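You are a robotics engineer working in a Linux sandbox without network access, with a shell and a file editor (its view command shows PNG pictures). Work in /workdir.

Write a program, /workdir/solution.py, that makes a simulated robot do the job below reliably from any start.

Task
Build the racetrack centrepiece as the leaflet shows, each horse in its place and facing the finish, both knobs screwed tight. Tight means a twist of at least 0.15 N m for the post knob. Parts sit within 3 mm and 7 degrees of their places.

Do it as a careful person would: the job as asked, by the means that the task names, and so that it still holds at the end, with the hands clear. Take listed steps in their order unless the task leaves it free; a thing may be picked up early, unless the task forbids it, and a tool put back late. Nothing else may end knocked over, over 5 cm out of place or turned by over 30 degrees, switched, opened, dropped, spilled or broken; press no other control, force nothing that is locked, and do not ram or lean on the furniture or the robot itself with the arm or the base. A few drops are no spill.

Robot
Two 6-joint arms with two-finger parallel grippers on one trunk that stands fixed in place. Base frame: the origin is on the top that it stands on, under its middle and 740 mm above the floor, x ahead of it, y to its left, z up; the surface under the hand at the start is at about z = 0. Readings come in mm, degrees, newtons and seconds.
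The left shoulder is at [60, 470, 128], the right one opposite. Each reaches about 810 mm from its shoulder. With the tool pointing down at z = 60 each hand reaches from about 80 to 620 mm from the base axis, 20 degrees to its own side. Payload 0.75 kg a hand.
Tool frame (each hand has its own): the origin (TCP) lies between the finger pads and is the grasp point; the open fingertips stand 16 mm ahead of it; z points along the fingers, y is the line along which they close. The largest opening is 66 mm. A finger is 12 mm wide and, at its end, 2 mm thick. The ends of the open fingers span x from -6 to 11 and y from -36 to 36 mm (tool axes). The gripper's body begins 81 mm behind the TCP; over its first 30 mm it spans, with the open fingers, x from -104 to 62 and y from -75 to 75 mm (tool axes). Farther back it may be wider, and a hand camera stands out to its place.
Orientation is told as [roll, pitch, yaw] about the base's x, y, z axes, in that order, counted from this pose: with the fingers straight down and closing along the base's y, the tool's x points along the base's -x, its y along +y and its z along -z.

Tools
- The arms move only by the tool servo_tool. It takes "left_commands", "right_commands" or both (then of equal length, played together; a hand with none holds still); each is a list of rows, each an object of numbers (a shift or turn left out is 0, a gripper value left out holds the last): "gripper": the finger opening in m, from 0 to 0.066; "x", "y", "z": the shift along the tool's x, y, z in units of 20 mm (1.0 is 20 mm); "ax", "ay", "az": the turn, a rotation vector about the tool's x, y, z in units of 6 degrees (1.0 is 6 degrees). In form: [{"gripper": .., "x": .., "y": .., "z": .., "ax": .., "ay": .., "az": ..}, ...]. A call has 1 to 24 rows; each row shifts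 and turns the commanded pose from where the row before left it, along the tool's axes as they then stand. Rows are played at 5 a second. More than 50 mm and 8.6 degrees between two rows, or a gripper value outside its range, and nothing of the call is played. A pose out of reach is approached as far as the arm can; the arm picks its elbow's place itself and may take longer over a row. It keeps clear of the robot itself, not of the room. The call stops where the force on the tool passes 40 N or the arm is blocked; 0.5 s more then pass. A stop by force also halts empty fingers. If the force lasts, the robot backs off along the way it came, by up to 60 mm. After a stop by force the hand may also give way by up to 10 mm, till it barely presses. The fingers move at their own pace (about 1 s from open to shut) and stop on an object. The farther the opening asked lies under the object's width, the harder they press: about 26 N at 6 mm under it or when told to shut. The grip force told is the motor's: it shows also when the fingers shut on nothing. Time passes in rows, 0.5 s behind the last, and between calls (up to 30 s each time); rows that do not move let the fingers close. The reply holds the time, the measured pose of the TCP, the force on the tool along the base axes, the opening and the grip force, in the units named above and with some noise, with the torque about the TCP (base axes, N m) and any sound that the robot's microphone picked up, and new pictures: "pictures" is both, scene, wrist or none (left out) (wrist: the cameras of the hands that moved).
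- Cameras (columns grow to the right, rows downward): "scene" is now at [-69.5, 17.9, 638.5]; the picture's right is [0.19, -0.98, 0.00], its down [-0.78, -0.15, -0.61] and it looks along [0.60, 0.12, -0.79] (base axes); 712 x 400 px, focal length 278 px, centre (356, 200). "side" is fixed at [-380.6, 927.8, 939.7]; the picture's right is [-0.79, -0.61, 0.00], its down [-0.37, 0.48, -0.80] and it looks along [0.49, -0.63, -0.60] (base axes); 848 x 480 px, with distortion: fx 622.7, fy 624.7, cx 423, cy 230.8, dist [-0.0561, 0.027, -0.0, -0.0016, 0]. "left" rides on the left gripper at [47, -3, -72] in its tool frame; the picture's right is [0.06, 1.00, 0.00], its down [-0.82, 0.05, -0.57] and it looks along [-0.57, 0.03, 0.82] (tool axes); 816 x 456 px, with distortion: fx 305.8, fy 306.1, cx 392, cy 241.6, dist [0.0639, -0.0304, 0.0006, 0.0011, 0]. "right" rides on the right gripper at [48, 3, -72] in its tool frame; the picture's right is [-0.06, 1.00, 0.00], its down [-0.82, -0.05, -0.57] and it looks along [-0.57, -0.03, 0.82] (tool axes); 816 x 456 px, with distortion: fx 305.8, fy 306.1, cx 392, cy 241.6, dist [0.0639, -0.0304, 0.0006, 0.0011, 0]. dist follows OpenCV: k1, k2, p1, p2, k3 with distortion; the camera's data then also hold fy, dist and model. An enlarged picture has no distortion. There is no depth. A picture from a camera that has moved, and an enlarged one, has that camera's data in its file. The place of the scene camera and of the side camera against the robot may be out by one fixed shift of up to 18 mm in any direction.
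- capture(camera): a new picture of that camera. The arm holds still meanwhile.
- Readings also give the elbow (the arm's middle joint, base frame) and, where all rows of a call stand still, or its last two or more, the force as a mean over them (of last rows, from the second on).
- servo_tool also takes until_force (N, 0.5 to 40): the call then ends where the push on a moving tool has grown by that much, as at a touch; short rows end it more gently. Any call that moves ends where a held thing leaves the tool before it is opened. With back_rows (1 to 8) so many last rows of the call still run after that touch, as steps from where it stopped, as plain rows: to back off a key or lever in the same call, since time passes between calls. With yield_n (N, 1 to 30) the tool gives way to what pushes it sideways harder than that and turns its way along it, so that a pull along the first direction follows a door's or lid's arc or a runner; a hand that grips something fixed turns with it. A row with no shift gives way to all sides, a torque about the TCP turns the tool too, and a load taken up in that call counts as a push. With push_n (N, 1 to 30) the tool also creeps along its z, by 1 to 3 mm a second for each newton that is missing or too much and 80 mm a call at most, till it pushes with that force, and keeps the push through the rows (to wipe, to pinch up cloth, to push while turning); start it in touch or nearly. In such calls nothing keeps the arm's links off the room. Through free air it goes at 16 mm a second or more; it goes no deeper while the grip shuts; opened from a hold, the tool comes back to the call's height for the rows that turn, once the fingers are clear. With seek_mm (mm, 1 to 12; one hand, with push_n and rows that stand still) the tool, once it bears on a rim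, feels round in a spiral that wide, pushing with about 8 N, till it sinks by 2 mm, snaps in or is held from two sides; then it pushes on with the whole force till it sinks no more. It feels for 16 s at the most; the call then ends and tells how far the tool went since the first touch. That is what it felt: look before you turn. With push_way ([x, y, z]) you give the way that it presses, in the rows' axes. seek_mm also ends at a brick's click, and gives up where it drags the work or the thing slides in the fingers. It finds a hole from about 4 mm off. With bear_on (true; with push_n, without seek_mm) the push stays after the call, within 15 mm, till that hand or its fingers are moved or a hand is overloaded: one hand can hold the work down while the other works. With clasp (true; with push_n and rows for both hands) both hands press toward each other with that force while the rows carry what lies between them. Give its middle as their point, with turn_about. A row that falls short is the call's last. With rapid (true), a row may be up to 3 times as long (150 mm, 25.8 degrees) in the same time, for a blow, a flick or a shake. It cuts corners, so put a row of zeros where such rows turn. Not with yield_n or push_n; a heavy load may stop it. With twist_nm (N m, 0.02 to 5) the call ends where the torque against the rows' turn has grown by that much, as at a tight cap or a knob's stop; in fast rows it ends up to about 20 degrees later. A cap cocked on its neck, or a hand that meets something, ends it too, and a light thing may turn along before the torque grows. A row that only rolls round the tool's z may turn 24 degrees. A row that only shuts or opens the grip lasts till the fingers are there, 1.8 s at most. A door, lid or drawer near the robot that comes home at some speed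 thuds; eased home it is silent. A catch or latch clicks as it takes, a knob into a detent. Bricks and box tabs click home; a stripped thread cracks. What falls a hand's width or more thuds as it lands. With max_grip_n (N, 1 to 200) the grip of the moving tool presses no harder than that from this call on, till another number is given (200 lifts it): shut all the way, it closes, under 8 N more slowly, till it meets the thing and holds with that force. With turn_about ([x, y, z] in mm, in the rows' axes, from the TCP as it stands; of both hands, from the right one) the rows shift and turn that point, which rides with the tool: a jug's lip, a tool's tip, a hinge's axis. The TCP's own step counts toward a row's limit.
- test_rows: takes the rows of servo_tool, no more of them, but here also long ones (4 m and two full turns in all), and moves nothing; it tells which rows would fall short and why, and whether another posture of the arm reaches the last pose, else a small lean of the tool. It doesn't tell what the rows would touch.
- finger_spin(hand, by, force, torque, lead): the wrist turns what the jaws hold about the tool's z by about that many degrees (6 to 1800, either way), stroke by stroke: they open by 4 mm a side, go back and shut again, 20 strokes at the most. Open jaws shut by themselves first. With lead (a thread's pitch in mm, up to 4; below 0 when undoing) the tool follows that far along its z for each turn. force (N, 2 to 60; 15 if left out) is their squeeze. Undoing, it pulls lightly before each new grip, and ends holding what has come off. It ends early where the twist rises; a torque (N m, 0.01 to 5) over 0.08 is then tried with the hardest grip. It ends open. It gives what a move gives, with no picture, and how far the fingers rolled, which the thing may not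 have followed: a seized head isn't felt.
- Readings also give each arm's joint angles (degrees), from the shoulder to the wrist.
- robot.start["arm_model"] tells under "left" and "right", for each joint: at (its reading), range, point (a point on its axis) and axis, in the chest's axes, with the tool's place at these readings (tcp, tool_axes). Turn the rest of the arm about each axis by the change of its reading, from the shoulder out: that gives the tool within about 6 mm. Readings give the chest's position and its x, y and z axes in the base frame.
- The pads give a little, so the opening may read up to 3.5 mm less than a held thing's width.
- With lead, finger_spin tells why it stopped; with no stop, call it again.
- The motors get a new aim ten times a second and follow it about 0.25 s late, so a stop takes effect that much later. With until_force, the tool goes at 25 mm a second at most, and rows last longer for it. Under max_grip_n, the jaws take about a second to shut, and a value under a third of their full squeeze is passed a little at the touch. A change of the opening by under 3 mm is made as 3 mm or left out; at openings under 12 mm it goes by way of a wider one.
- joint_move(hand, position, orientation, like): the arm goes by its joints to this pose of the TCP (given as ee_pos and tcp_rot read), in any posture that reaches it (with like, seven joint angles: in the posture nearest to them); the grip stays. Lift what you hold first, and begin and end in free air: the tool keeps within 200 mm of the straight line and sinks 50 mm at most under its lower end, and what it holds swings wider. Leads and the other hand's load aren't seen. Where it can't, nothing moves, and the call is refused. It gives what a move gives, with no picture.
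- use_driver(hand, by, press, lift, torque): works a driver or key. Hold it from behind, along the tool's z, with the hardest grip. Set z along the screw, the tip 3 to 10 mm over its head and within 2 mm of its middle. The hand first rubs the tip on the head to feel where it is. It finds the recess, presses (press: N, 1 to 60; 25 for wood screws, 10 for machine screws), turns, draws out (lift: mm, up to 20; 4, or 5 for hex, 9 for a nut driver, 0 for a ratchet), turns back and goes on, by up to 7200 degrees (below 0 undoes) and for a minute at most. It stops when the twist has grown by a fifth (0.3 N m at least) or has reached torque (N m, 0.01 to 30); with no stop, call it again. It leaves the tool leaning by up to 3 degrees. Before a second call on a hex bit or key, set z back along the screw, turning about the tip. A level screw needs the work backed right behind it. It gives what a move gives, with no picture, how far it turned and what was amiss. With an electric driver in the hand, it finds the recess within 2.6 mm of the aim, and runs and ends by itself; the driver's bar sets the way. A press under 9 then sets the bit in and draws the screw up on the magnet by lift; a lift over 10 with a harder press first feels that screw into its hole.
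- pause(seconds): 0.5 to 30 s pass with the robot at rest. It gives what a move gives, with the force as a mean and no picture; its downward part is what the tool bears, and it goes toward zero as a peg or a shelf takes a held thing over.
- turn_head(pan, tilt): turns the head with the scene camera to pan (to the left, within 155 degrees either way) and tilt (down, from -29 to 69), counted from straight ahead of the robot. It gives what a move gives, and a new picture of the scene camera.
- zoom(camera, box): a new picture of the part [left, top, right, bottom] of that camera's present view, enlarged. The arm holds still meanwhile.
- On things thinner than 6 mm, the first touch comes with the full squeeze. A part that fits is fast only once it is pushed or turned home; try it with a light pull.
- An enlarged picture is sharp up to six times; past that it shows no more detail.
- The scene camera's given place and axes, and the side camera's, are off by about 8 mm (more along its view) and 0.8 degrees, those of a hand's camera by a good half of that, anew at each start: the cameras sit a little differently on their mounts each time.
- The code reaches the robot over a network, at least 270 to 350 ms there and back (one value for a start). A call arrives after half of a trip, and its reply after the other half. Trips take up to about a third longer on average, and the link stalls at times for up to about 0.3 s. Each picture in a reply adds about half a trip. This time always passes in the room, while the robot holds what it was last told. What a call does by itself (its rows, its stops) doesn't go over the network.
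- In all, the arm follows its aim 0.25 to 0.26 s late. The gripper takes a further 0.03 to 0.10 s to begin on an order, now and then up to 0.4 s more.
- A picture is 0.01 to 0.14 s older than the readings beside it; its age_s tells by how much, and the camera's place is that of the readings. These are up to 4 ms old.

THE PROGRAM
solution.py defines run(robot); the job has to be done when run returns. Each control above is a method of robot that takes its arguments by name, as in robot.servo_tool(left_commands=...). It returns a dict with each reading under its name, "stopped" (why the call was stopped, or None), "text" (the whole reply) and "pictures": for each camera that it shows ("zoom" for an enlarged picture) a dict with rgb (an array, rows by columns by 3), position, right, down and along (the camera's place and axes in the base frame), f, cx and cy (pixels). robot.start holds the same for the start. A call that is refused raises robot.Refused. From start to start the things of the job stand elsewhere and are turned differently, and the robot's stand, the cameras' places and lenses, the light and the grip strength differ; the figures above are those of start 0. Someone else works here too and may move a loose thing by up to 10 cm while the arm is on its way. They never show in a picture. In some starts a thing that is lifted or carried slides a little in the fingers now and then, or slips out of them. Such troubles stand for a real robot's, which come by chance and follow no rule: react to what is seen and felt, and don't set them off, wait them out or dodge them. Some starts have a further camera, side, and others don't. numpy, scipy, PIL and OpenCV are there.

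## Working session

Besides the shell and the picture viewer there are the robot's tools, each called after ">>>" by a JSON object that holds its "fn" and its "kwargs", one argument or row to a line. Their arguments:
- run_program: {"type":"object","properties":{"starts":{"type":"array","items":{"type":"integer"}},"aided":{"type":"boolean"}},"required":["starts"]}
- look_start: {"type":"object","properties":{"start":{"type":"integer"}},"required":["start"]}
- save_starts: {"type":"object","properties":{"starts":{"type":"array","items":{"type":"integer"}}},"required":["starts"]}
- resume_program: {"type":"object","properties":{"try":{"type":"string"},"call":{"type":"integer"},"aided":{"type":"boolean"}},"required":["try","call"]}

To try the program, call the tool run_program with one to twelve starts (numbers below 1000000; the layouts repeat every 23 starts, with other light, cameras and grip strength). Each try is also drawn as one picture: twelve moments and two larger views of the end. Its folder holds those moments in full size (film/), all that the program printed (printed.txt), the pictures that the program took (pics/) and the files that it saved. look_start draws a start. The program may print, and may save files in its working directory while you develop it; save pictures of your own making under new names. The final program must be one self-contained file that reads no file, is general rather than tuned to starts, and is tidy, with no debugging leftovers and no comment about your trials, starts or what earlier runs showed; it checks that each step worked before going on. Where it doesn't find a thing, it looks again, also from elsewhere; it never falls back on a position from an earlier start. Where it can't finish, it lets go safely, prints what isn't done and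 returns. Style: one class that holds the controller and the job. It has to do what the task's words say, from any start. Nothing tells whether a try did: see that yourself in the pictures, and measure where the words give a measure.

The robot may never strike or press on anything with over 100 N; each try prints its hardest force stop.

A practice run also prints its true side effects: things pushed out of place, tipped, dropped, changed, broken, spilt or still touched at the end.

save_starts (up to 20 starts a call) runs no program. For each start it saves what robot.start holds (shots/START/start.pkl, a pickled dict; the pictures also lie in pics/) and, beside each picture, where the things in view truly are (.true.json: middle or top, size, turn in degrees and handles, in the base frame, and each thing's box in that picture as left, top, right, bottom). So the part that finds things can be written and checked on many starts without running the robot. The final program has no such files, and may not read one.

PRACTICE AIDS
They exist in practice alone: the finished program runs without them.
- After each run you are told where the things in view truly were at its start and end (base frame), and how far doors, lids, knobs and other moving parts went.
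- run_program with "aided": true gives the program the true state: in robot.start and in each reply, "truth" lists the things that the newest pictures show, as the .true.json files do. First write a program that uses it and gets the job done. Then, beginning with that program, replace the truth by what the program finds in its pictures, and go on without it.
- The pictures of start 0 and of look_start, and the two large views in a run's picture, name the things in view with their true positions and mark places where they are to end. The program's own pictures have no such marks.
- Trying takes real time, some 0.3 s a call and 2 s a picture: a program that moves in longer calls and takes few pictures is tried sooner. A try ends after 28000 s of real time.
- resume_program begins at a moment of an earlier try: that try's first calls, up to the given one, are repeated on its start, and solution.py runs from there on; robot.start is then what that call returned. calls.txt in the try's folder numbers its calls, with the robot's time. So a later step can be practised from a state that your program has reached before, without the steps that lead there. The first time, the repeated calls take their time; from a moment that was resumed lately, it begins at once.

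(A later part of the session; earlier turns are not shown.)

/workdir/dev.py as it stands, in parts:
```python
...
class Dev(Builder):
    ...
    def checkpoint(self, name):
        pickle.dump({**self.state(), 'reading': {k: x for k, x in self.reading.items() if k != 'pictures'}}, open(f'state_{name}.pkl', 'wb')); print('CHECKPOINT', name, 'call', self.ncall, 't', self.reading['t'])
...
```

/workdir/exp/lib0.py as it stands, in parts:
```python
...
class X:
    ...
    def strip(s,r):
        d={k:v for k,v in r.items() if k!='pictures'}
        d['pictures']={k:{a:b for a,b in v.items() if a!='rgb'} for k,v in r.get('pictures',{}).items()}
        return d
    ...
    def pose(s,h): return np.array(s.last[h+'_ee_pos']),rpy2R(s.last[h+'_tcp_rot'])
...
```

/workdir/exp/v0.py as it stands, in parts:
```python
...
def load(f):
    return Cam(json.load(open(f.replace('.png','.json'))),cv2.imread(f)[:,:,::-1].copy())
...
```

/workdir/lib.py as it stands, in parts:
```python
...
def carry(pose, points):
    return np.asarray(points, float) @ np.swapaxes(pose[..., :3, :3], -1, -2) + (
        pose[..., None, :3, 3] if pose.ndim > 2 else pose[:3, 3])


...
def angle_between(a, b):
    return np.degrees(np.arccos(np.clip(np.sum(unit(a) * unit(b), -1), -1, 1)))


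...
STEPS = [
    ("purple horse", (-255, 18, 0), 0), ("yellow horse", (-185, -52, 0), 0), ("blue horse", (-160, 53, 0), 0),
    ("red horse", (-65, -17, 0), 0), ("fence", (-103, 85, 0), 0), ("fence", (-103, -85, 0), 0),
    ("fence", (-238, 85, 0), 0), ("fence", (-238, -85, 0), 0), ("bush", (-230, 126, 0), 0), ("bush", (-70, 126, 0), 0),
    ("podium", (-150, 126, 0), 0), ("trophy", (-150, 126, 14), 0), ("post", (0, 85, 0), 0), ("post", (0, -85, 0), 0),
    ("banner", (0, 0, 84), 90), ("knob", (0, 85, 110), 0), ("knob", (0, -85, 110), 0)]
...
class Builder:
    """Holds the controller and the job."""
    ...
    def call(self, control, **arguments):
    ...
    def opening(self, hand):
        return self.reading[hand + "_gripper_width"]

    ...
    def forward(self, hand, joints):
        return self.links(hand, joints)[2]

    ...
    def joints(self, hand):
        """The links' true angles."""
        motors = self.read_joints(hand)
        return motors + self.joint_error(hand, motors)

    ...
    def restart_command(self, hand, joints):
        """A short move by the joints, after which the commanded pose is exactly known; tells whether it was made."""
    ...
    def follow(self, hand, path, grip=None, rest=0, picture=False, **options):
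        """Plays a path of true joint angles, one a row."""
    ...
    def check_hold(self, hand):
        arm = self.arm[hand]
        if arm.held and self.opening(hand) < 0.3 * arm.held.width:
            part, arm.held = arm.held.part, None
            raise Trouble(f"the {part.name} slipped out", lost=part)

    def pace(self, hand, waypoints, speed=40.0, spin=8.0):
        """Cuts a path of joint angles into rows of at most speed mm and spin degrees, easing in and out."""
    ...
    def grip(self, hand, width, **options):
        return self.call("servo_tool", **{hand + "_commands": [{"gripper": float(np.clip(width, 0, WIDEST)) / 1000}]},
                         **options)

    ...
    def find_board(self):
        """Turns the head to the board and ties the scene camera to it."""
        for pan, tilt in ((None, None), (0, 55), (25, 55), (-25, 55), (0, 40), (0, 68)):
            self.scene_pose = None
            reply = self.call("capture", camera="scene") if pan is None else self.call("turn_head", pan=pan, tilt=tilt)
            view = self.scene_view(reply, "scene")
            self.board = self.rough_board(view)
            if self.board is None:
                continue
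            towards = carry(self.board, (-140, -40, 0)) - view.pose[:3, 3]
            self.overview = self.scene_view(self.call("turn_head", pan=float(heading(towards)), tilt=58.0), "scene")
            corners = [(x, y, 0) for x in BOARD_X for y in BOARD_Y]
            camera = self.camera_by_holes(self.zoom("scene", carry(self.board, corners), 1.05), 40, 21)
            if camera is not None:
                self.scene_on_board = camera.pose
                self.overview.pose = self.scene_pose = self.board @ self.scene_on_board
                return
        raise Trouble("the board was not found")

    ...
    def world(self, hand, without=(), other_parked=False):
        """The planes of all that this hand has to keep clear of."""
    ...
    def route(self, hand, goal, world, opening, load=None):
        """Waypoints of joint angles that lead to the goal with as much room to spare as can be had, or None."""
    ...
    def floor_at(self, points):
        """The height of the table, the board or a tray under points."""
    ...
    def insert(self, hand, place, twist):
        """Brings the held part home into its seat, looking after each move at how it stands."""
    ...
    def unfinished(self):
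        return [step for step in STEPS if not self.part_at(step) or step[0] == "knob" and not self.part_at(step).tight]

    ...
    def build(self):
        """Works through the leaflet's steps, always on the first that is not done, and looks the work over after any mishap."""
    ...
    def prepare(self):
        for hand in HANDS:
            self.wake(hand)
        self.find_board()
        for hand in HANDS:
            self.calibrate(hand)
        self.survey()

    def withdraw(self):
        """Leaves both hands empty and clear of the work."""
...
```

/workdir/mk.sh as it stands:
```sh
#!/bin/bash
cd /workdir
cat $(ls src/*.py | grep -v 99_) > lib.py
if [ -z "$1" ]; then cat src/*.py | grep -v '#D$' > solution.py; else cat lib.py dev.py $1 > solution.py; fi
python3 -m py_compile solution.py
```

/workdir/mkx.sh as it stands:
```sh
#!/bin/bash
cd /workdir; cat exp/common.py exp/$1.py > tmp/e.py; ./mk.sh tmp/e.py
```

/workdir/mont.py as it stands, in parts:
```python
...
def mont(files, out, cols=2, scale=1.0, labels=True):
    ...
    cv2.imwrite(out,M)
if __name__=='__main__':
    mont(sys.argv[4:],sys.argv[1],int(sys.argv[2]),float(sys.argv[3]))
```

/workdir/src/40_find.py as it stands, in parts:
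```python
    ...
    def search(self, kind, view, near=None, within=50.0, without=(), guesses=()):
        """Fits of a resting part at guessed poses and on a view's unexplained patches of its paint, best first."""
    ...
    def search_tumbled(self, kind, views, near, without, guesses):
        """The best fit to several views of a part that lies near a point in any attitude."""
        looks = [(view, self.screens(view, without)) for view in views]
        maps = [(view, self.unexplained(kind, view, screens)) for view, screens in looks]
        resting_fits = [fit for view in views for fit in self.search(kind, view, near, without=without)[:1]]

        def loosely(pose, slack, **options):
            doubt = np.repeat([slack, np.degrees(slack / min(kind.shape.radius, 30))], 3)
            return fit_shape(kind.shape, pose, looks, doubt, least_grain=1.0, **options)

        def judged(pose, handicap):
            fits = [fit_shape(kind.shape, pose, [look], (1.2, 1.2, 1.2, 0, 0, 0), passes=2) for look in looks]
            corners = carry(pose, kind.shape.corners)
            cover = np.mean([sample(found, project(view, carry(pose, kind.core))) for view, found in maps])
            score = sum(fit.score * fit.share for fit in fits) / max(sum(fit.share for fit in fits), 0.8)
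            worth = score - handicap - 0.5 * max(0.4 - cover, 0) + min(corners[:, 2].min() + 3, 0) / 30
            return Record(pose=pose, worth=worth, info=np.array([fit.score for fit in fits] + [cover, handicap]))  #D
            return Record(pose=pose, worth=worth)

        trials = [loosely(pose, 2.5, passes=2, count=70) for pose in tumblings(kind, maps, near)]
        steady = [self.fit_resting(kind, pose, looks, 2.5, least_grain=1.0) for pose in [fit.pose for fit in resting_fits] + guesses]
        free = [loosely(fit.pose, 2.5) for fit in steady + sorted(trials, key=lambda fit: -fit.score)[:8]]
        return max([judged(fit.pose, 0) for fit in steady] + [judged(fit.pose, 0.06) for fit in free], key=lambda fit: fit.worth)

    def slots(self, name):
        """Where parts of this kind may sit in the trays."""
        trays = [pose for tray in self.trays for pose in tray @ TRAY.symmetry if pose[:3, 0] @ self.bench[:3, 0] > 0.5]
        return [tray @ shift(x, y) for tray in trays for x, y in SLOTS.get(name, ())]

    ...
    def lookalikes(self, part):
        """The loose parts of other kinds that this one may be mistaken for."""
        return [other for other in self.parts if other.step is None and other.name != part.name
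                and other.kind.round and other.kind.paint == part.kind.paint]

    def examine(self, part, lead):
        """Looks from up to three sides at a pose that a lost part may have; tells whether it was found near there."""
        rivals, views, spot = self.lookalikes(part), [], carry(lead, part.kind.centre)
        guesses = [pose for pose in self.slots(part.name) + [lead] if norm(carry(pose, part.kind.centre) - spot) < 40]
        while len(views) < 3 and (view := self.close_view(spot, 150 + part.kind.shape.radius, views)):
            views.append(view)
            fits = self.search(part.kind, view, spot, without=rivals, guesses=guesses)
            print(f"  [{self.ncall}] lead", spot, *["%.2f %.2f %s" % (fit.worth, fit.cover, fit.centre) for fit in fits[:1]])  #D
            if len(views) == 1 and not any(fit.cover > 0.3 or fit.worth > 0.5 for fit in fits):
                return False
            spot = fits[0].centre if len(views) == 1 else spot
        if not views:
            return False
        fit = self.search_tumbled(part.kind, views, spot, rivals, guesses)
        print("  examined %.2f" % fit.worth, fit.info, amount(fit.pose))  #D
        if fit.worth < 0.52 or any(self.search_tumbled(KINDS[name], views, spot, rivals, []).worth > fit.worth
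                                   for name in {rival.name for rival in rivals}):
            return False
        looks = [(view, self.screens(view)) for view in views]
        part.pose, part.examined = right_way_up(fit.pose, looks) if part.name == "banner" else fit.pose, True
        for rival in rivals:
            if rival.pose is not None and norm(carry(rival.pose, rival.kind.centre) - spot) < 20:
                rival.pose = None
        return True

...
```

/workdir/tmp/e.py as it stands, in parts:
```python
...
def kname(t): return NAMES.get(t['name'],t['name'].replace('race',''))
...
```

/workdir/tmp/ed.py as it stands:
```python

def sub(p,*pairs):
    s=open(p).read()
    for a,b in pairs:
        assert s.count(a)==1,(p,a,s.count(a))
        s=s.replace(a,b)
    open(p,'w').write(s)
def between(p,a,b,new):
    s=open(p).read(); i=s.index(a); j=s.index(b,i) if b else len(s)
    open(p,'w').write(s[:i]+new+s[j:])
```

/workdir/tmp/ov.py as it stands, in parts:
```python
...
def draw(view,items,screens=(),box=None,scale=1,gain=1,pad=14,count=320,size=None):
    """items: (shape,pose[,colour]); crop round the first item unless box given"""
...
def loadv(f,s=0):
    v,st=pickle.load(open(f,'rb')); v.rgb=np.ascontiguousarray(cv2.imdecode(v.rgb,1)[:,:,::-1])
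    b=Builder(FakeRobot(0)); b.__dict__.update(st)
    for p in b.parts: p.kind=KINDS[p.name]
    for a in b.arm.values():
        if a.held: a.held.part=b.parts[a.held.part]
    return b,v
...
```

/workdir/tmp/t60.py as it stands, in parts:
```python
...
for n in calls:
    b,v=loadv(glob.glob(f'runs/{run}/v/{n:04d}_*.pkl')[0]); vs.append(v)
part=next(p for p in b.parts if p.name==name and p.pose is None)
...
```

View /workdir/tmp/a.png

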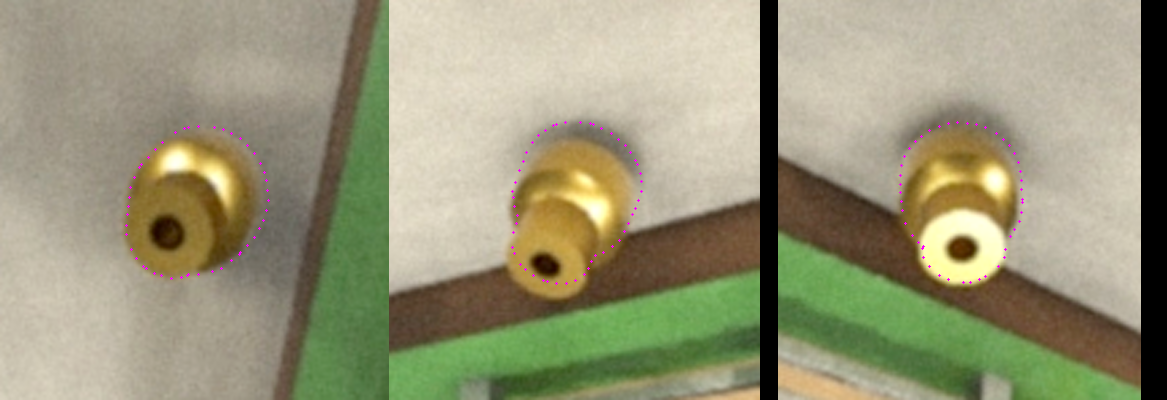

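```bash
cd /workdir && cat > tmp/t61.py <<'EOF'
# replay all logged examinations
import sys,glob,time,re; sys.path.insert(0,'tmp')
from ov import *
np.set_printoptions(precision=2,suppress=True,linewidth=200)
def cases(pat):
    out=[]
    for f in sorted(glob.glob(f'runs/{pat}/log.txt')):
        run=f.split('/')[1]; leads=[]
        for l in open(f):
            m=re.search(r'LOCATE (.*) t ',l)
            if m: name=m[1]
            m=re.search(r'\[(\d+)\] lead \[(.*?)\]( \S+ \S+ \[(.*?)\])?',l)
            if m: leads.append((int(m[1]),np.array(m[2].split(),float),None if not m[4] else np.array(m[4].split(),float)))
            m=re.search(r'examined (\S+) \[(.*?)\]',l)
            if m and leads:
                n=len(m[2].split())-2; L=leads[-n:]
                out.append((run,name,[x[0] for x in L],L[0][2],float(m[1])))
    return out
if __name__=='__main__':
  C=cases(sys.argv[1]); k=int(sys.argv[2])
  for i,(run,name,calls,spot,old) in list(enumerate(C))[k::2]:
    vs=[]
    for n in calls:
        b,v=loadv(glob.glob(f'runs/{run}/v/{n:04d}_*.pkl')[0]); vs.append(v)
    part=next(p for p in b.parts if p.name==name and p.pose is None)
    t=time.time(); fit=b.search_tumbled(part.kind,vs,spot,b.lookalikes(part),[p for p in b.slots(name) if norm(p[:3,3]-spot)<40])
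    print('%02d'%i,run,name,calls,'old %.2f new %.2f'%(old,fit.worth),fit.info,carry(fit.pose,part.kind.centre).round(),'tilt %.0f'%angle_between(fit.pose[:3,2],(0,0,1)),'%.0fs'%(time.time()-t))
    im=np.zeros((150,450,3),np.uint8)
    for j,v in enumerate(vs):
        try: d=draw(v,[(part.kind.shape,fit.pose,(255,0,255))],size=(150,150),count=50,gain=1.2,pad=20); im[:d.shape[0],150*j:150*j+d.shape[1]]=d[:150,:150]
        except Exception: pass
    cv2.putText(im,'%d %s %.2f'%(i,name,fit.worth),(3,12),0,.45,(0,255,255)); cv2.imwrite('tmp/ex_%02d.png'%i,im)
EOF
cat > tmp/r61.sh <<'EOF'
export OMP_NUM_THREADS=1 OPENBLAS_NUM_THREADS=1; rm -f tmp/ex_*.png
(python3 tmp/t61.py "$1" 0 > tmp/o1.txt 2>&1 &  python3 tmp/t61.py "$1" 1 > tmp/o2.txt 2>&1; wait); cat tmp/o1.txt tmp/o2.txt | sort
python3 -c "
import sys,glob; sys.path.insert(0,'tmp')
from ov import *
mont([cv2.imread(f) for f in sorted(glob.glob('tmp/ex_*.png'))],'tmp/a.png',4)"
EOF
cat > tmp/e1.py <<'EOF'
from ed import *
sub('src/40_find.py',
('(1.2, 1.2, 1.2, 0, 0, 0), passes=2) for look in looks]','(2.2, 2.2, 2.2, 0, 0, 0)) for look in looks]'),
('''        return max([judged(fit.pose, 0) for fit in steady] + [judged(fit.pose, 0.06) for fit in free], key=lambda fit: fit.worth)''',
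'''        return max([judged(fit.pose, 0) for fit in resting_fits + steady] + [judged(fit.pose, 0.06) for fit in free],
                   key=lambda fit: fit.worth)'''))
EOF
python3 tmp/e1.py; ./mkx.sh e9; time bash tmp/r61.sh "02[4-6]_*" | cut -c1-150
```

```text
00 025_start23 bush [419, 424, 427] old 0.48 new 0.51 [0.55 0.66 0.49 0.6  0.06] [479.  -5.  48.] tilt 43 4s
01 025_start23 bush [438, 441, 446] old 0.16 new 0.13 [0.22 0.15 0.24 0.26 0.  ] [461. -81.  47.] tilt 0 3s
02 025_start23 bush [461, 464, 469] old 0.26 new 0.33 [0.41 0.48 0.23 0.43 0.06] [445. 102.  24.] tilt 76 3s
03 025_start23 bush [477, 482, 485] old 0.18 new 0.23 [0.27 0.3  0.29 0.5  0.06] [259. -74.  25.] tilt 60 4s
04 025_start23 bush [509, 514, 517] old 0.47 new 0.47 [0.41 0.61 0.58 0.44 0.06] [484. -10.  43.] tilt 3 3s
05 025_start23 bush [520, 523, 526] old 0.25 new 0.25 [0.15 0.47 0.25 0.4  0.  ] [469. 188.  47.] tilt 0 2s
06 025_start23 bush [539, 542, 545] old 0.26 new 0.32 [0.39 0.32 0.46 0.43 0.06] [497.  97.  16.] tilt 92 4s
07 025_start23 bush [548, 551, 554] old 0.17 new 0.20 [0.33 0.16 0.28 0.38 0.06] [471. 201.  53.] tilt 91 4s
08 025_start23 bush [621, 624, 627] old 0.31 new 0.34 [0.36 0.36 0.49 0.3  0.  ] [281. 111.  47.] tilt 0 3s
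09 025_start23 bush [717, 722, 727] old 0.51 new 0.63 [0.73 0.56 0.58 0.47 0.  ] [479.  -6.  48.] tilt 0 4s
10 025_start23 bush [763, 766, 769] old 0.10 new 0.18 [0.09 0.34 0.27 0.25 0.  ] [264. 169.  46.] tilt 0 2s
11 025_start23 bush [781, 784, 787] old 0.24 new 0.27 [0.27 0.34 0.4  0.28 0.  ] [469. 173.  46.] tilt 0 3s
12 025_start23 bush [896, 901, 906] old 0.53 new 0.63 [0.73 0.57 0.59 0.49 0.  ] [480.  -6.  47.] tilt 0 4s
13 025_start23 trophy [1031, 1034] old 0.70 new 0.75 [0.68 0.82 0.91 0.  ] [666. 322.  22.] tilt 0 3s
14 025_start23 trophy [1058, 1061] old 0.72 new 0.75 [0.69 0.81 0.86 0.  ] [666. 322.  22.] tilt 0 3s
15 025_start23 trophy [1085, 1088] old 0.71 new 0.76 [0.71 0.82 0.9  0.  ] [666. 322.  22.] tilt 0 3s
16 025_start23 trophy [1112, 1115] old 0.70 new 0.74 [0.69 0.8  0.92 0.  ] [665. 322.  22.] tilt 0 3s
17 025_start23 trophy [1139, 1142] old 0.72 new 0.77 [0.73 0.81 0.87 0.  ] [666. 322.  22.] tilt 0 3s
18 025_start23 trophy [1166, 1169] old 0.70 new 0.77 [0.73 0.82 0.9  0.  ] [666. 322.  22.] tilt 0 3s
19 025_start23 trophy [1193, 1196] old 0.70 new 0.76 [0.71 0.81 0.91 0.  ] [663. 322.  24.] tilt 0 3s
20 025_start23 trophy [1220, 1223] old 0.71 new 0.76 [0.72 0.81 0.92 0.  ] [663. 322.  24.] tilt 0 2s
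21 025_start23 trophy [1247, 1250] old 0.68 new 0.75 [0.7 0.8 0.9 0. ] [666. 322.  22.] tilt 0 2s
22 025_start23 trophy [1274, 1277] old 0.70 new 0.76 [0.72 0.81 0.9  0.  ] [666. 322.  22.] tilt 0 3s
23 025_start23 trophy [1301, 1304] old 0.68 new 0.73 [0.65 0.81 0.91 0.  ] [666. 322.  22.] tilt 0 3s
24 025_start23 trophy [1328, 1331] old 0.69 new 0.74 [0.67 0.81 0.92 0.  ] [663. 322.  22.] tilt 0 3s
25 025_start23 trophy [1355, 1358] old 0.71 new 0.77 [0.71 0.83 0.9  0.  ] [666. 322.  22.] tilt 0 3s
26 025_start23 trophy [1382, 1385] old 0.68 new 0.73 [0.69 0.79 0.92 0.  ] [666. 322.  22.] tilt 0 3s
27 025_start23 trophy [1409, 1412] old 0.68 new 0.75 [0.69 0.8  0.92 0.  ] [666. 322.  23.] tilt 0 3s
28 025_start23 trophy [1436, 1439] old 0.66 new 0.73 [0.67 0.79 0.89 0.  ] [666. 322.  22.] tilt 0 3s
29 025_start23 trophy [1463, 1466] old 0.69 new 0.74 [0.66 0.83 0.9  0.  ] [666. 322.  22.] tilt 0 3s
30 025_start23 trophy [1490, 1493] old 0.71 new 0.73 [0.68 0.81 0.92 0.  ] [663. 320.  22.] tilt 0 3s
31 025_start23 trophy [1517, 1520] old 0.70 new 0.76 [0.72 0.8  0.91 0.  ] [665. 322.  22.] tilt 0 3s
32 025_start23 trophy [1544, 1547] old 0.69 new 0.76 [0.71 0.82 0.87 0.  ] [666. 322.  22.] tilt 0 3s
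33 025_start23 trophy [1571, 1574] old 0.73 new 0.76 [0.69 0.83 0.93 0.  ] [664. 322.  23.] tilt 0 3s
34 025_start23 trophy [1598, 1601] old 0.68 new 0.75 [0.69 0.81 0.9  0.  ] [666. 322.  22.] tilt 0 3s
35 025_start23 trophy [1625, 1628] old 0.70 new 0.74 [0.68 0.81 0.92 0.  ] [664. 322.  23.] tilt 0 3s
36 025_start23 trophy [1652, 1655] old 0.70 new 0.75 [0.66 0.83 0.92 0.  ] [663. 322.  24.] tilt 0 3s
37 025_start23 trophy [1679, 1682] old 0.71 new 0.77 [0.71 0.83 0.9  0.  ] [666. 322.  22.] tilt 0 3s
38 025_start23 trophy [1706, 1709] old 0.68 new 0.75 [0.7  0.81 0.89 0.  ] [666. 322.  22.] tilt 0 3s
39 025_start23 trophy [1733, 1736] old 0.67 new 0.73 [0.66 0.8  0.9  0.  ] [663. 322.  23.] tilt 0 3s
40 025_start25 knob [597, 602, 607] old 0.74 new 0.75 [0.74 0.84 0.85 0.88 0.06] [114. -27.   9.] tilt 87 5s
41 025_start25 knob [845, 848, 851] old 0.74 new 0.74 [0.61 0.83 0.8  0.95 0.  ] [126. -62.  11.] tilt 93 5s
42 025_start27 podium [394, 397, 400] old 0.73 new 0.87 [0.81 0.86 0.94 0.68 0.  ] [ 317. -498.   20.] tilt 0 5s
43 025_start30 bush [359, 362, 367] old 0.55 new 0.70 [0.83 0.57 0.7  0.68 0.  ] [ 46. -85.  40.] tilt 0 4s
44 025_start31 knob [1017, 1020] old 0.63 new 0.67 [0.71 0.75 0.89 0.06] [478. 457.  11.] tilt 87 3s
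45 025_start32 bush [365, 368, 371] old 0.67 new 0.72 [0.7  0.72 0.75 0.58 0.  ] [ 501. -503.   16.] tilt 82 4s
46 025_start32 knob [683, 686, 689] old 0.78 new 0.80 [0.81 0.89 0.87 0.89 0.06] [111. -61.  15.] tilt 1 5s
47 026_start23 trophy [473, 476] old 0.69 new 0.75 [0.71 0.81 0.91 0.  ] [666. 322.  22.] tilt 0 3s
48 026_start23 knob [962, 967, 970] old 0.73 new 0.74 [0.74 0.77 0.72 0.9  0.  ] [211.  40.  10.] tilt 93 5s
49 026_start23 knob [1001, 1004, 1007] old 0.47 new 0.61 [0.57 0.73 0.55 0.77 0.  ] [222.  48.  13.] tilt 162 5s
50 026_start23 knob [1016, 1019, 1022] old 0.17 new 0.17 [0.56 0.29 0.34 0.16 0.06] [380. 213.  20.] tilt 128 2s
51 026_start23 knob [1033, 1036, 1039] old 0.12 new 0.15 [0.18 0.22 0.28 0.25 0.  ] [ 470. -215.   13.] tilt 93 3s
52 026_start23 knob [1078] old 0.23 new 0.23 [0.31 0.45 0.  ] [355.  64.  33.] tilt 93 1s
53 026_start23 knob [1108] old 0.34 new 0.34 [0.34 0.83 0.  ] [ 321. -112.   33.] tilt 93 1s
54 026_start23 knob [1113, 1116] old 0.47 new 0.40 [0.66 0.4  0.66 0.06] [324. -46.  16.] tilt 53 4s
55 026_start23 knob [1152, 1155] old 0.26 new 0.26 [0.3  0.35 0.76 0.06] [405. 156.  44.] tilt 65 4s
56 026_start23 knob [1158, 1161, 1164] old 0.18 new 0.18 [0.27 0.31 0.25 0.33 0.06] [338.  55.  62.] tilt 142 6s
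57 026_start23 knob [1178, 1181, 1184] old 0.24 new 0.22 [0.29 0.24 0.44 0.32 0.06] [ 448. -372.   11.] tilt 87 4s
58 026_start23 knob [1190, 1193, 1196] old 0.15 new 0.09 [0.27 0.2  0.09 0.35 0.06] [ 410. -365.   19.] tilt 148 3s
59 026_start23 knob [1297, 1302, 1305] old 0.63 new 0.67 [0.7  0.55 0.77 0.85 0.  ] [223.  45.  14.] tilt 162 5s
60 026_start34 bush [292, 295, 301] old 0.67 new 0.68 [0.73 0.7  0.6  0.7  0.  ] [ 183. -253.   12.] tilt 82 4s
61 026_start34 trophy [485, 488, 491] old 0.76 new 0.79 [0.61 0.93 0.83 0.91 0.  ] [487. 671.  23.] tilt 0 4s
62 026_start34 knob [643, 646] old 0.80 new 0.82 [0.83 0.81 0.93 0.  ] [252. 395.  11.] tilt 93 3s
63 026_start49 podium [342, 345, 348] old 0.86 new 0.87 [0.94 0.84 0.82 0.9  0.  ] [ 100. -162.   16.] tilt 32 5s
64 026_start51 podium [347] old 0.26 new 0.26 [0.32 1.   0.06] [ 740. -171.   50.] tilt 110 1s
65 026_start51 podium [354] old 0.27 new 0.32 [0.38 0.99 0.06] [727. 307.  17.] tilt 119 1s
66 026_start51 podium [360, 363, 366] old 0.38 new 0.39 [0.46 0.24 0.49 0.66 0.  ] [-81. 132.  17.] tilt 90 5s
67 026_start51 podium [390, 393] old -0.07 new -0.15 [0.22 0.24 0.78 0.06] [ 776. -438.    7.] tilt 69 2s
68 026_start51 podium [399, 402, 405] old 0.34 new 0.36 [0.52 0.39 0.18 0.41 0.  ] [ -61. -129.   17.] tilt 90 3s
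69 026_start51 podium [425, 428, 431] old 0.94 new 0.94 [0.92 0.96 0.93 0.62 0.  ] [ 361. -405.   27.] tilt 0 5s
70 026_start52 knob [762, 765, 768] old 0.77 new 0.78 [0.79 0.88 0.84 0.89 0.06] [479. 460.  13.] tilt 86 5s
71 026_start56 bush [311, 314, 317] old 0.62 new 0.62 [0.62 0.65 0.61 0.63 0.  ] [ 329. -517.   16.] tilt 82 4s
real	2m0.679s
user	3m55.018s
sys	0m2.654s
```

```bash
cd /workdir && sed -i 's/if fit.worth < 0.52 or any/if fit.worth < 0.5 or any/' src/40_find.py && grep -l "left the tool" runs/*/log.txt; python3 - <<'EOF'
import pickle,glob
for f in sorted(glob.glob('runs/0[12]*/log.pkl')):
    try: L=pickle.load(open(f,'rb'))
    except Exception as e: continue
    for n,(c,kw,r) in enumerate(L,1):
        if r.get('stopped') and 'left the tool' in r['stopped']:
            h='left' if 'left_commands' in kw else 'right'
            print(f,n,len(kw.get(h+'_commands',[])),r['stopped'][:30],L[n-2][2].get(h+'_ee_pos'),r[h+'_ee_pos'],r[h+'_gripper_width'],L[n][2].get(h+'_gripper_width'), [l for l in r['text'].split('\n') if 'ound' in l or 'thud' in l])
EOF
grep -h "  held" runs/026_start*/log.txt | python3 -c "
import sys,re,numpy as np
n=0
for l in sys.stdin:
    m=re.findall(r'\[([^\[\]()]*)\]',l); s=np.array(m[0].split(),float); n+=1
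    if np.linalg.norm(s)>7.5 or float(l.split()[1])<0.55: print(l.strip()[:130])
print(n)"
```

```text
runs/013_start27/log.txt
runs/018_start29/log.txt
runs/021_start29/log.txt
runs/026_start23/log.txt
runs/013_start27/log.pkl 122 17 stopped in row 8 (right hand): [536.8, -311.5, 34.1] [475.0, -228.0, 236.8] 0.0 0.0 []
runs/018_start29/log.pkl 22 11 stopped in row 7 (right hand): [389.0, -176.3, 157.3] [387.1, -174.1, 157.6] 0.0 0.0 []
runs/021_start29/log.pkl 630 1 stopped in row 1 (right hand): [342.4, -94.4, 172.2] [341.1, -96.1, 173.7] 4.4 39.4 []
runs/026_start23/log.pkl 941 20 stopped in row 20 (right hand) None [142.3, 7.6, 43.5] 0.0 0.0 []
runs/026_start23/log.pkl 980 15 stopped in row 6 (left hand):  None [206.4, 53.2, 100.8] 0.0 0.0 []
held 0.72 [(59, 0.72)] [ 6.98 -0.3   0.18 -0.45 -8.56  1.07] [2.56 0.24 1.56 0.99 2.46 0.56]
held 0.67 [(65, 0.7), (96, 0.67), (56, 0.7)] [-5.99 -0.2  -2.5  -0.88  7.77 -0.85] [0.24 0.14 0.31 0.53 0.4  0.21]
held 0.62 [(94, 0.63), (62, 0.63)] [-2.99  0.09 -9.68  0.77  0.86 -0.04] [0.18 0.21 0.23 0.98 0.95 0.98]
held 0.85 [(137, 0.84), (40, 0.87), (80, 0.89)] [ 2.87  0.03 10.54  0.01 -0.11  0.07] [0.26 0.1  0.47 0.25 0.46 0.6 ]
held 0.74 [(59, 0.77), (76, 0.76), (69, 0.75)] [ 5.96 -0.22 -5.32 -1.23 -2.06  0.61] [0.29 0.13 0.26 0.4  0.44 0.28]
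held 0.54 [(64, 0.59), (57, 0.63), (76, 0.43)] [ 4.59 -0.4  -6.89 -1.82  2.39  0.23] [0.31 0.12 0.27 0.4  0.35 0.22]
held 0.67 [(83, 0.69), (107, 0.7), (75, 0.61)] [ 2.6   0.23 -6.98 -0.86  3.19  0.33] [0.22 0.12 0.25 0.38 0.3  0.16]
held 0.53 [(200, 0.34), (149, 0.73), (176, 0.5)] [ 0.52  1.05 -1.76 -1.39 -0.4   0.64] [0.15 0.08 0.16 0.53 0.13 0.52]
held 0.53 [(118, 0.44), (69, 0.61), (110, 0.6)] [ 1.43 -0.41 -2.47  4.21 -3.97 -0.42] [0.2  0.2  0.19 0.75 0.83 0.95]
held 0.82 [(94, 0.8)] [  1.89   0.01   1.42   0.05 -13.32  -0.01] [0.43 0.22 0.72 1.64 0.92 0.99]
held 0.77 [(102, 0.83), (92, 0.78), (131, 0.73)] [-0.92  0.14  2.11  0.49 13.32  0.16] [0.21 0.15 0.16 0.46 0.6  0.97]
held 0.63 [(57, 0.74), (89, 0.56), (68, 0.71)] [ 5.3   0.   -4.69 -2.83 -1.57  0.97] [0.22 0.13 0.24 0.38 0.32 0.23]
held 0.73 [(67, 0.87), (39, 0.58), (79, 0.7)] [ 3.35 -0.05 -6.04 -0.79  3.23  0.08] [0.32 0.12 0.35 0.46 0.45 0.17]
608
```

```bash
cd /workdir && cat > exp/e16.py <<'EOF'
START=int(os.getcwd().split('start')[-1])
RNG=np.random.default_rng(START)
DROPS={k for k in range(15) if (k+START)%2==0}
LAST=15
SKIP=set(); COUNT={}
Dev.unfinished=lambda s:[x for x in Builder.unfinished(s) if STEPS.index(x)<LAST and STEPS.index(x) not in SKIP]
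MOST_MISHAPS=60
def travel(s,hand,goal,opening=None):
    held=s.arm[hand].held
    k=STEPS.index(s.unfinished()[0]) if s.unfinished() else None
    if held and k in DROPS:
        DROPS.discard(k)
        way=s.route(hand,goal,s.world(hand,[held.part]),s.opening(hand),carry(held.in_hand,held.part.kind.shape.corners))
        path=s.pace(hand,[s.joints(hand),*way],20,6)
        C=carry(s.forward(hand,path)@held.in_hand,held.part.kind.shape.corners)
        h=C[...,2].min(1)-s.floor_at(C.mean(1))
        ok=np.flatnonzero((h>18)&(h<75))
        i=RNG.choice(ok) if len(ok) else int(h.argmin())
        s.follow(hand,path[:i+1])
        print(f'[{s.ncall}] DROP',held.part.name,C[i].mean(0).round(),'height %.0f'%h[i])
        s.grip(hand,held.width+14); s.call('pause',seconds=0.5); s.grip(hand,0); s.restart_command(hand,s.joints(hand))
        r=s.call('capture',camera='scene')
        print('  DROPPED',[(t['centre'],t['yaw'],t['tilt']) for t in r.get('truth') or [] if kname(t)==held.part.name and norm(np.array(t['centre'])[:2]-C[i].mean(0)[:2])<110])
        s.check_hold(hand)
    return Builder.travel(s,hand,goal,opening)
Dev.travel=travel
def advance(s,step):
    k=STEPS.index(step)
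    try: Builder.advance(s,step); COUNT[k]=COUNT.get(k,0)+0.35
    except Trouble as t:
        COUNT[k]=COUNT.get(k,0)+(9 if 'not found' in str(t) else 1); raise
    finally:
        if COUNT.get(k,0)>6.5: SKIP.add(k); print('SKIP',step)
Dev.advance=advance
def main(b):
    if 'RESUME' not in globals():
        b.prepare(); b.checkpoint('survey'); print([p.name for p in b.parts if p.pose is None])
    b.build(); b.withdraw()
    print('left',[s[0] for s in Builder.unfinished(b)],'t',b.reading['t'],file=OUT)
EOF
./mkx.sh e16
```

```text
(no output)
```

>>> {"fn": "run_program", "kwargs": {
  "starts": [48,50,53,54,55,57],
  "aided": true
}}

```text
start 48: the program ran to its end; ended at 1482 s after 966 calls; force stops 0; side effects: none; picture: runs/027_start48/film.png
truly, at the start (base frame, mm): track fence middle [232.0, 269.0, 30.0], turned -92.0 degrees; track fence middle [282.0, 268.0, 30.0], turned -92.0 degrees; track fence middle [332.0, 267.0, 30.0], turned -92.0 degrees; track fence middle [382.0, 265.0, 30.0], turned -92.0 degrees; red racehorse middle [384.0, -281.0, 38.0], turned -96.0 degrees; blue racehorse middle [285.0, -271.0, 38.0], turned -96.0 degrees; yellow racehorse middle [434.0, -286.0, 38.0], turned -96.0 degrees; purple racehorse middle [335.0, -276.0, 38.0], turned -96.0 degrees; finish post middle [260.0, 369.0, 73.0], turned -92.0 degrees; finish post middle [340.0, 366.0, 73.0], turned -92.0 degrees; finish banner middle [573.0, -340.0, 13.0], turned 62.0 degrees; rose bush middle [122.0, -220.0, 26.0], turned 47.0 degrees; rose bush middle [414.0, -502.0, 26.0], turned 170.0 degrees; podium middle [46.0, -282.0, 16.0], turned -98.0 degrees; gold trophy middle [358.0, 455.0, 21.0], turned 6.0 degrees; post knob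 middle [467.0, 342.0, 12.0], turned 91.0 degrees
truly, at the end (base frame, mm): track fence middle [404.0, -35.0, 32.0], turned 94.0 degrees; track fence middle [235.0, -47.0, 32.0], turned -86.0 degrees; track fence middle [395.0, 100.0, 32.0], turned -86.0 degrees; track fence middle [225.0, 88.0, 32.0], turned -86.0 degrees; red racehorse middle [305.0, -80.0, 40.0], turned -86.0 degrees; blue racehorse middle [368.0, 20.0, 40.0], turned -86.0 degrees; yellow racehorse middle [262.0, 38.0, 40.0], turned -86.0 degrees; purple racehorse middle [326.0, 112.0, 40.0], turned -86.0 degrees; finish post middle [242.0, -149.0, 75.0], turned 95.0 degrees; finish post middle [411.0, -138.0, 75.0], turned 95.0 degrees; finish banner middle [326.0, -144.0, 118.0], turned 4.0 degrees; rose bush middle [436.0, 95.0, 35.0], turned -124.0 degrees; rose bush middle [447.0, -65.0, 35.0], turned -130.0 degrees; podium middle [441.0, 15.0, 25.0], turned 119.0 degrees; gold trophy middle [442.0, 15.0, 55.0], turned -62.0 degrees; post knob middle [467.0, 342.0, 12.0], turned 91.0 degrees
left ['knob', 'knob'] t 1480.0

start 50: the program ran to its end; ended at 2739 s after 1494 calls; force stops 0; side effects: none; picture: runs/027_start50/film.png
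truly, at the start (base frame, mm): track fence middle [230.0, 304.0, 30.0], turned -89.0 degrees; track fence middle [280.0, 305.0, 30.0], turned -89.0 degrees; track fence middle [330.0, 306.0, 30.0], turned -89.0 degrees; track fence middle [380.0, 306.0, 30.0], turned -89.0 degrees; red racehorse middle [352.0, -278.0, 38.0], turned -89.0 degrees; blue racehorse middle [252.0, -280.0, 38.0], turned -89.0 degrees; yellow racehorse middle [402.0, -276.0, 38.0], turned -89.0 degrees; purple racehorse middle [302.0, -279.0, 38.0], turned -89.0 degrees; finish post middle [253.0, 405.0, 73.0], turned -89.0 degrees; finish post middle [333.0, 406.0, 73.0], turned -89.0 degrees; finish banner middle [536.0, -310.0, 13.0], turned 146.0 degrees; rose bush middle [180.0, -353.0, 26.0], turned 95.0 degrees; rose bush middle [542.0, -440.0, 26.0], turned 20.0 degrees; podium middle [312.0, -499.0, 16.0], turned 77.0 degrees; gold trophy middle [550.0, 304.0, 21.0], turned 4.0 degrees; post knob middle [469.0, 279.0, 12.0], turned -57.0 degrees
truly, at the end (base frame, mm): track fence middle [243.0, -22.0, 32.0], turned -89.0 degrees; track fence middle [410.0, 116.0, 32.0], turned -89.0 degrees; track fence middle [413.0, -19.0, 32.0], turned -89.0 degrees; track fence middle [241.0, 113.0, 32.0], turned 91.0 degrees; red racehorse middle [312.0, -59.0, 40.0], turned -89.0 degrees; blue racehorse middle [380.0, 37.0, 40.0], turned -89.0 degrees; yellow racehorse middle [275.0, 61.0, 40.0], turned -89.0 degrees; purple racehorse middle [343.0, 131.0, 40.0], turned -89.0 degrees; finish post middle [245.0, -125.0, 75.0], turned 91.0 degrees; finish post middle [416.0, -122.0, 75.0], turned 91.0 degrees; finish banner middle [330.0, -123.0, 118.0], turned 1.0 degrees; rose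 bush middle [454.0, -52.0, 35.0], turned 78.0 degrees; rose bush middle [451.0, 109.0, 35.0], turned 61.0 degrees; podium middle [453.0, 29.0, 25.0], turned 121.0 degrees; gold trophy middle [453.0, 28.0, 55.0], turned -25.0 degrees; post knob middle [469.0, 279.0, 12.0], turned -57.0 degrees
left ['knob', 'knob'] t 2736.3

start 53: the program ran to its end; ended at 3326 s after 2098 calls; force stops 0; side effects: none; picture: runs/027_start53/film.png
truly, at the start (base frame, mm): track fence middle [265.0, 292.0, 30.0], turned -93.0 degrees; track fence middle [315.0, 290.0, 30.0], turned -93.0 degrees; track fence middle [365.0, 288.0, 30.0], turned -93.0 degrees; track fence middle [415.0, 285.0, 30.0], turned -93.0 degrees; red racehorse middle [363.0, -270.0, 38.0], turned -91.0 degrees; blue racehorse middle [264.0, -268.0, 38.0], turned -91.0 degrees; yellow racehorse middle [413.0, -271.0, 38.0], turned -91.0 degrees; purple racehorse middle [313.0, -269.0, 38.0], turned -91.0 degrees; finish post middle [295.0, 391.0, 73.0], turned -93.0 degrees; finish post middle [375.0, 387.0, 73.0], turned -93.0 degrees; finish banner middle [517.0, -337.0, 13.0], turned 111.0 degrees; rose bush middle [35.0, -83.0, 26.0], turned -170.0 degrees; rose bush middle [92.0, -334.0, 26.0], turned 143.0 degrees; podium middle [363.0, -489.0, 16.0], turned 128.0 degrees; gold trophy middle [87.0, 206.0, 21.0], turned -74.0 degrees; post knob middle [548.0, 292.0, 12.0], turned 170.0 degrees
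truly, at the end (base frame, mm): track fence middle [397.0, -33.0, 32.0], turned 85.0 degrees; track fence middle [238.0, 115.0, 32.0], turned -95.0 degrees; track fence middle [408.0, 101.0, 32.0], turned -95.0 degrees; track fence middle [193.0, 132.0, 18.0], turned -112.0 degrees; red racehorse middle [339.0, -126.0, 33.0], turned -51.0 degrees; blue racehorse middle [370.0, 26.0, 40.0], turned -95.0 degrees; yellow racehorse middle [282.0, -115.0, 27.0], turned 86.0 degrees; purple racehorse middle [343.0, 124.0, 40.0], turned -95.0 degrees; finish post middle [389.0, -135.0, 75.0], turned 85.0 degrees; finish post middle [219.0, -122.0, 75.0], turned 85.0 degrees; finish banner middle [304.0, -128.0, 118.0], turned 175.0 degrees; rose bush middle [448.0, 91.0, 35.0], turned 38.0 degrees; rose bush middle [489.0, -20.0, 13.0], turned 179.0 degrees; podium middle [441.0, 11.0, 25.0], turned -22.0 degrees; gold trophy middle [441.0, 11.0, 55.0], turned -176.0 degrees; post knob middle [548.0, 292.0, 12.0], turned 170.0 degrees
left ['yellow horse', 'red horse', 'fence', 'bush', 'knob', 'knob'] t 3323.6

start 54: the program ran to its end; ended at 1934 s after 1287 calls; force stops 0; side effects: none; picture: runs/027_start54/film.png
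truly, at the start (base frame, mm): track fence middle [187.0, 357.0, 30.0], turned -95.0 degrees; track fence middle [237.0, 353.0, 30.0], turned -95.0 degrees; track fence middle [286.0, 349.0, 30.0], turned -95.0 degrees; track fence middle [336.0, 345.0, 30.0], turned -95.0 degrees; red racehorse middle [265.0, -225.0, 38.0], turned -86.0 degrees; blue racehorse middle [165.0, -233.0, 38.0], turned -86.0 degrees; yellow racehorse middle [315.0, -221.0, 38.0], turned -86.0 degrees; purple racehorse middle [215.0, -229.0, 38.0], turned -86.0 degrees; finish post middle [220.0, 454.0, 73.0], turned -95.0 degrees; finish post middle [299.0, 448.0, 73.0], turned -95.0 degrees; finish banner middle [511.0, -332.0, 13.0], turned 6.0 degrees; rose bush middle [548.0, -262.0, 26.0], turned 149.0 degrees; rose bush middle [138.0, -330.0, 26.0], turned 32.0 degrees; podium middle [464.0, -223.0, 16.0], turned -118.0 degrees; gold trophy middle [415.0, 321.0, 21.0], turned -156.0 degrees; post knob middle [203.0, 542.0, 12.0], turned -66.0 degrees
truly, at the end (base frame, mm): track fence middle [207.0, 315.0, 23.0], turned -94.0 degrees; track fence middle [330.0, 30.0, 32.0], turned -88.0 degrees; track fence middle [160.0, 23.0, 32.0], turned -88.0 degrees; track fence middle [324.0, 165.0, 32.0], turned -87.0 degrees; red racehorse middle [230.0, -12.0, 40.0], turned -87.0 degrees; blue racehorse middle [296.0, 86.0, 40.0], turned -88.0 degrees; yellow racehorse middle [190.0, 107.0, 40.0], turned -88.0 degrees; purple racehorse middle [257.0, 180.0, 40.0], turned -87.0 degrees; finish post middle [334.0, -72.0, 75.0], turned 92.0 degrees; finish post middle [164.0, -80.0, 75.0], turned -178.0 degrees; finish banner middle [249.0, -76.0, 118.0], turned -177.0 degrees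; rose bush middle [365.0, 159.0, 35.0], turned -75.0 degrees; rose bush middle [372.0, -1.0, 35.0], turned -117.0 degrees; podium middle [369.0, 79.0, 25.0], turned 122.0 degrees; gold trophy middle [369.0, 79.0, 55.0], turned 147.0 degrees; post knob middle [203.0, 542.0, 12.0], turned -66.0 degrees
left ['fence', 'knob', 'knob'] t 1932.3

start 55: the program ran to its end; ended at 4369 s after 2680 calls; force stops 0; side effects: none; picture: runs/027_start55/film.png
truly, at the start (base frame, mm): track fence middle [208.0, 382.0, 30.0], turned -114.0 degrees; track fence middle [254.0, 361.0, 30.0], turned -114.0 degrees; track fence middle [299.0, 340.0, 30.0], turned -114.0 degrees; track fence middle [345.0, 320.0, 30.0], turned -114.0 degrees; red racehorse middle [347.0, -258.0, 38.0], turned -90.0 degrees; blue racehorse middle [247.0, -258.0, 38.0], turned -90.0 degrees; yellow racehorse middle [397.0, -257.0, 38.0], turned -90.0 degrees; purple racehorse middle [297.0, -258.0, 38.0], turned -90.0 degrees; finish post middle [272.0, 462.0, 73.0], turned -114.0 degrees; finish post middle [345.0, 429.0, 73.0], turned -114.0 degrees; finish banner middle [558.0, -333.0, 13.0], turned -18.0 degrees; rose bush middle [285.0, -462.0, 26.0], turned -163.0 degrees; rose bush middle [533.0, -442.0, 26.0], turned -128.0 degrees; podium middle [132.0, -352.0, 16.0], turned -33.0 degrees; gold trophy middle [516.0, 458.0, 21.0], turned 19.0 degrees; post knob middle [454.0, 280.0, 12.0], turned 117.0 degrees
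truly, at the end (base frame, mm): track fence middle [287.0, 67.0, 25.0], turned -77.0 degrees; track fence middle [264.0, 88.0, 32.0], turned -75.0 degrees; track fence middle [393.0, 262.0, 32.0], turned -75.0 degrees; track fence middle [428.0, 132.0, 32.0], turned -75.0 degrees; red racehorse middle [337.0, 52.0, 31.0], turned -77.0 degrees; blue racehorse middle [365.0, 151.0, 27.0], turned -43.0 degrees; yellow racehorse middle [123.0, -58.0, 35.0], turned -90.0 degrees; purple racehorse middle [125.0, 55.0, 31.0], turned -90.0 degrees; finish post middle [454.0, 33.0, 75.0], turned -164.0 degrees; finish post middle [290.0, -11.0, 75.0], turned 106.0 degrees; finish banner middle [372.0, 10.0, 118.0], turned 15.0 degrees; rose bush middle [434.0, 265.0, 35.0], turned 90.0 degrees; rose bush middle [368.0, -15.0, 45.0], turned -104.0 degrees; podium middle [455.0, 188.0, 25.0], turned -43.0 degrees; gold trophy middle [455.0, 189.0, 55.0], turned 105.0 degrees; post knob middle [493.0, 303.0, 12.0], turned -140.0 degrees
left ['purple horse', 'yellow horse', 'blue horse', 'red horse', 'fence', 'bush', 'knob', 'knob'] t 4366.9

start 57: the program ran to its end; ended at 2905 s after 1775 calls; force stops 0; side effects: rt tub1 on the floor; picture: runs/027_start57/film.png
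truly, at the start (base frame, mm): track fence middle [364.0, 471.0, 30.0], turned -99.0 degrees; track fence middle [413.0, 463.0, 30.0], turned -99.0 degrees; track fence middle [462.0, 455.0, 30.0], turned -99.0 degrees; track fence middle [512.0, 447.0, 30.0], turned -99.0 degrees; red racehorse middle [364.0, -119.0, 38.0], turned -94.0 degrees; blue racehorse middle [264.0, -112.0, 38.0], turned -94.0 degrees; yellow racehorse middle [413.0, -123.0, 38.0], turned -94.0 degrees; purple racehorse middle [314.0, -116.0, 38.0], turned -94.0 degrees; finish post middle [405.0, 565.0, 73.0], turned -99.0 degrees; finish post middle [484.0, 553.0, 73.0], turned -99.0 degrees; finish banner middle [546.0, -257.0, 13.0], turned -132.0 degrees; rose bush middle [252.0, -302.0, 26.0], turned -41.0 degrees; rose bush middle [337.0, -299.0, 13.0], turned 24.0 degrees; podium middle [568.0, -131.0, 16.0], turned -12.0 degrees; gold trophy middle [491.0, 670.0, 21.0], turned 31.0 degrees; post knob middle [258.0, 394.0, 12.0], turned 51.0 degrees
truly, at the end (base frame, mm): track fence middle [355.0, 423.0, 23.0], turned -135.0 degrees; track fence middle [288.0, 280.0, 32.0], turned -94.0 degrees; track fence middle [449.0, 134.0, 32.0], turned -94.0 degrees; track fence middle [458.0, 268.0, 32.0], turned 86.0 degrees; red racehorse middle [345.0, 102.0, 40.0], turned -94.0 degrees; blue racehorse middle [421.0, 192.0, 40.0], turned -94.0 degrees; yellow racehorse middle [318.0, 225.0, 40.0], turned -94.0 degrees; purple racehorse middle [392.0, 289.0, 40.0], turned -93.0 degrees; finish post middle [442.0, 30.0, 75.0], turned -94.0 degrees; finish post middle [272.0, 42.0, 75.0], turned 176.0 degrees; finish banner middle [358.0, 35.0, 118.0], turned -4.0 degrees; rose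 bush middle [498.0, 257.0, 35.0], turned 33.0 degrees; rose bush middle [-125.0, -328.0, -727.0], turned 162.0 degrees; podium middle [493.0, 178.0, 25.0], turned -167.0 degrees; gold trophy middle [493.0, 178.0, 55.0], turned -47.0 degrees; post knob middle [258.0, 394.0, 12.0], turned 51.0 degrees
left ['fence', 'bush', 'knob', 'knob'] t 2902.8
```

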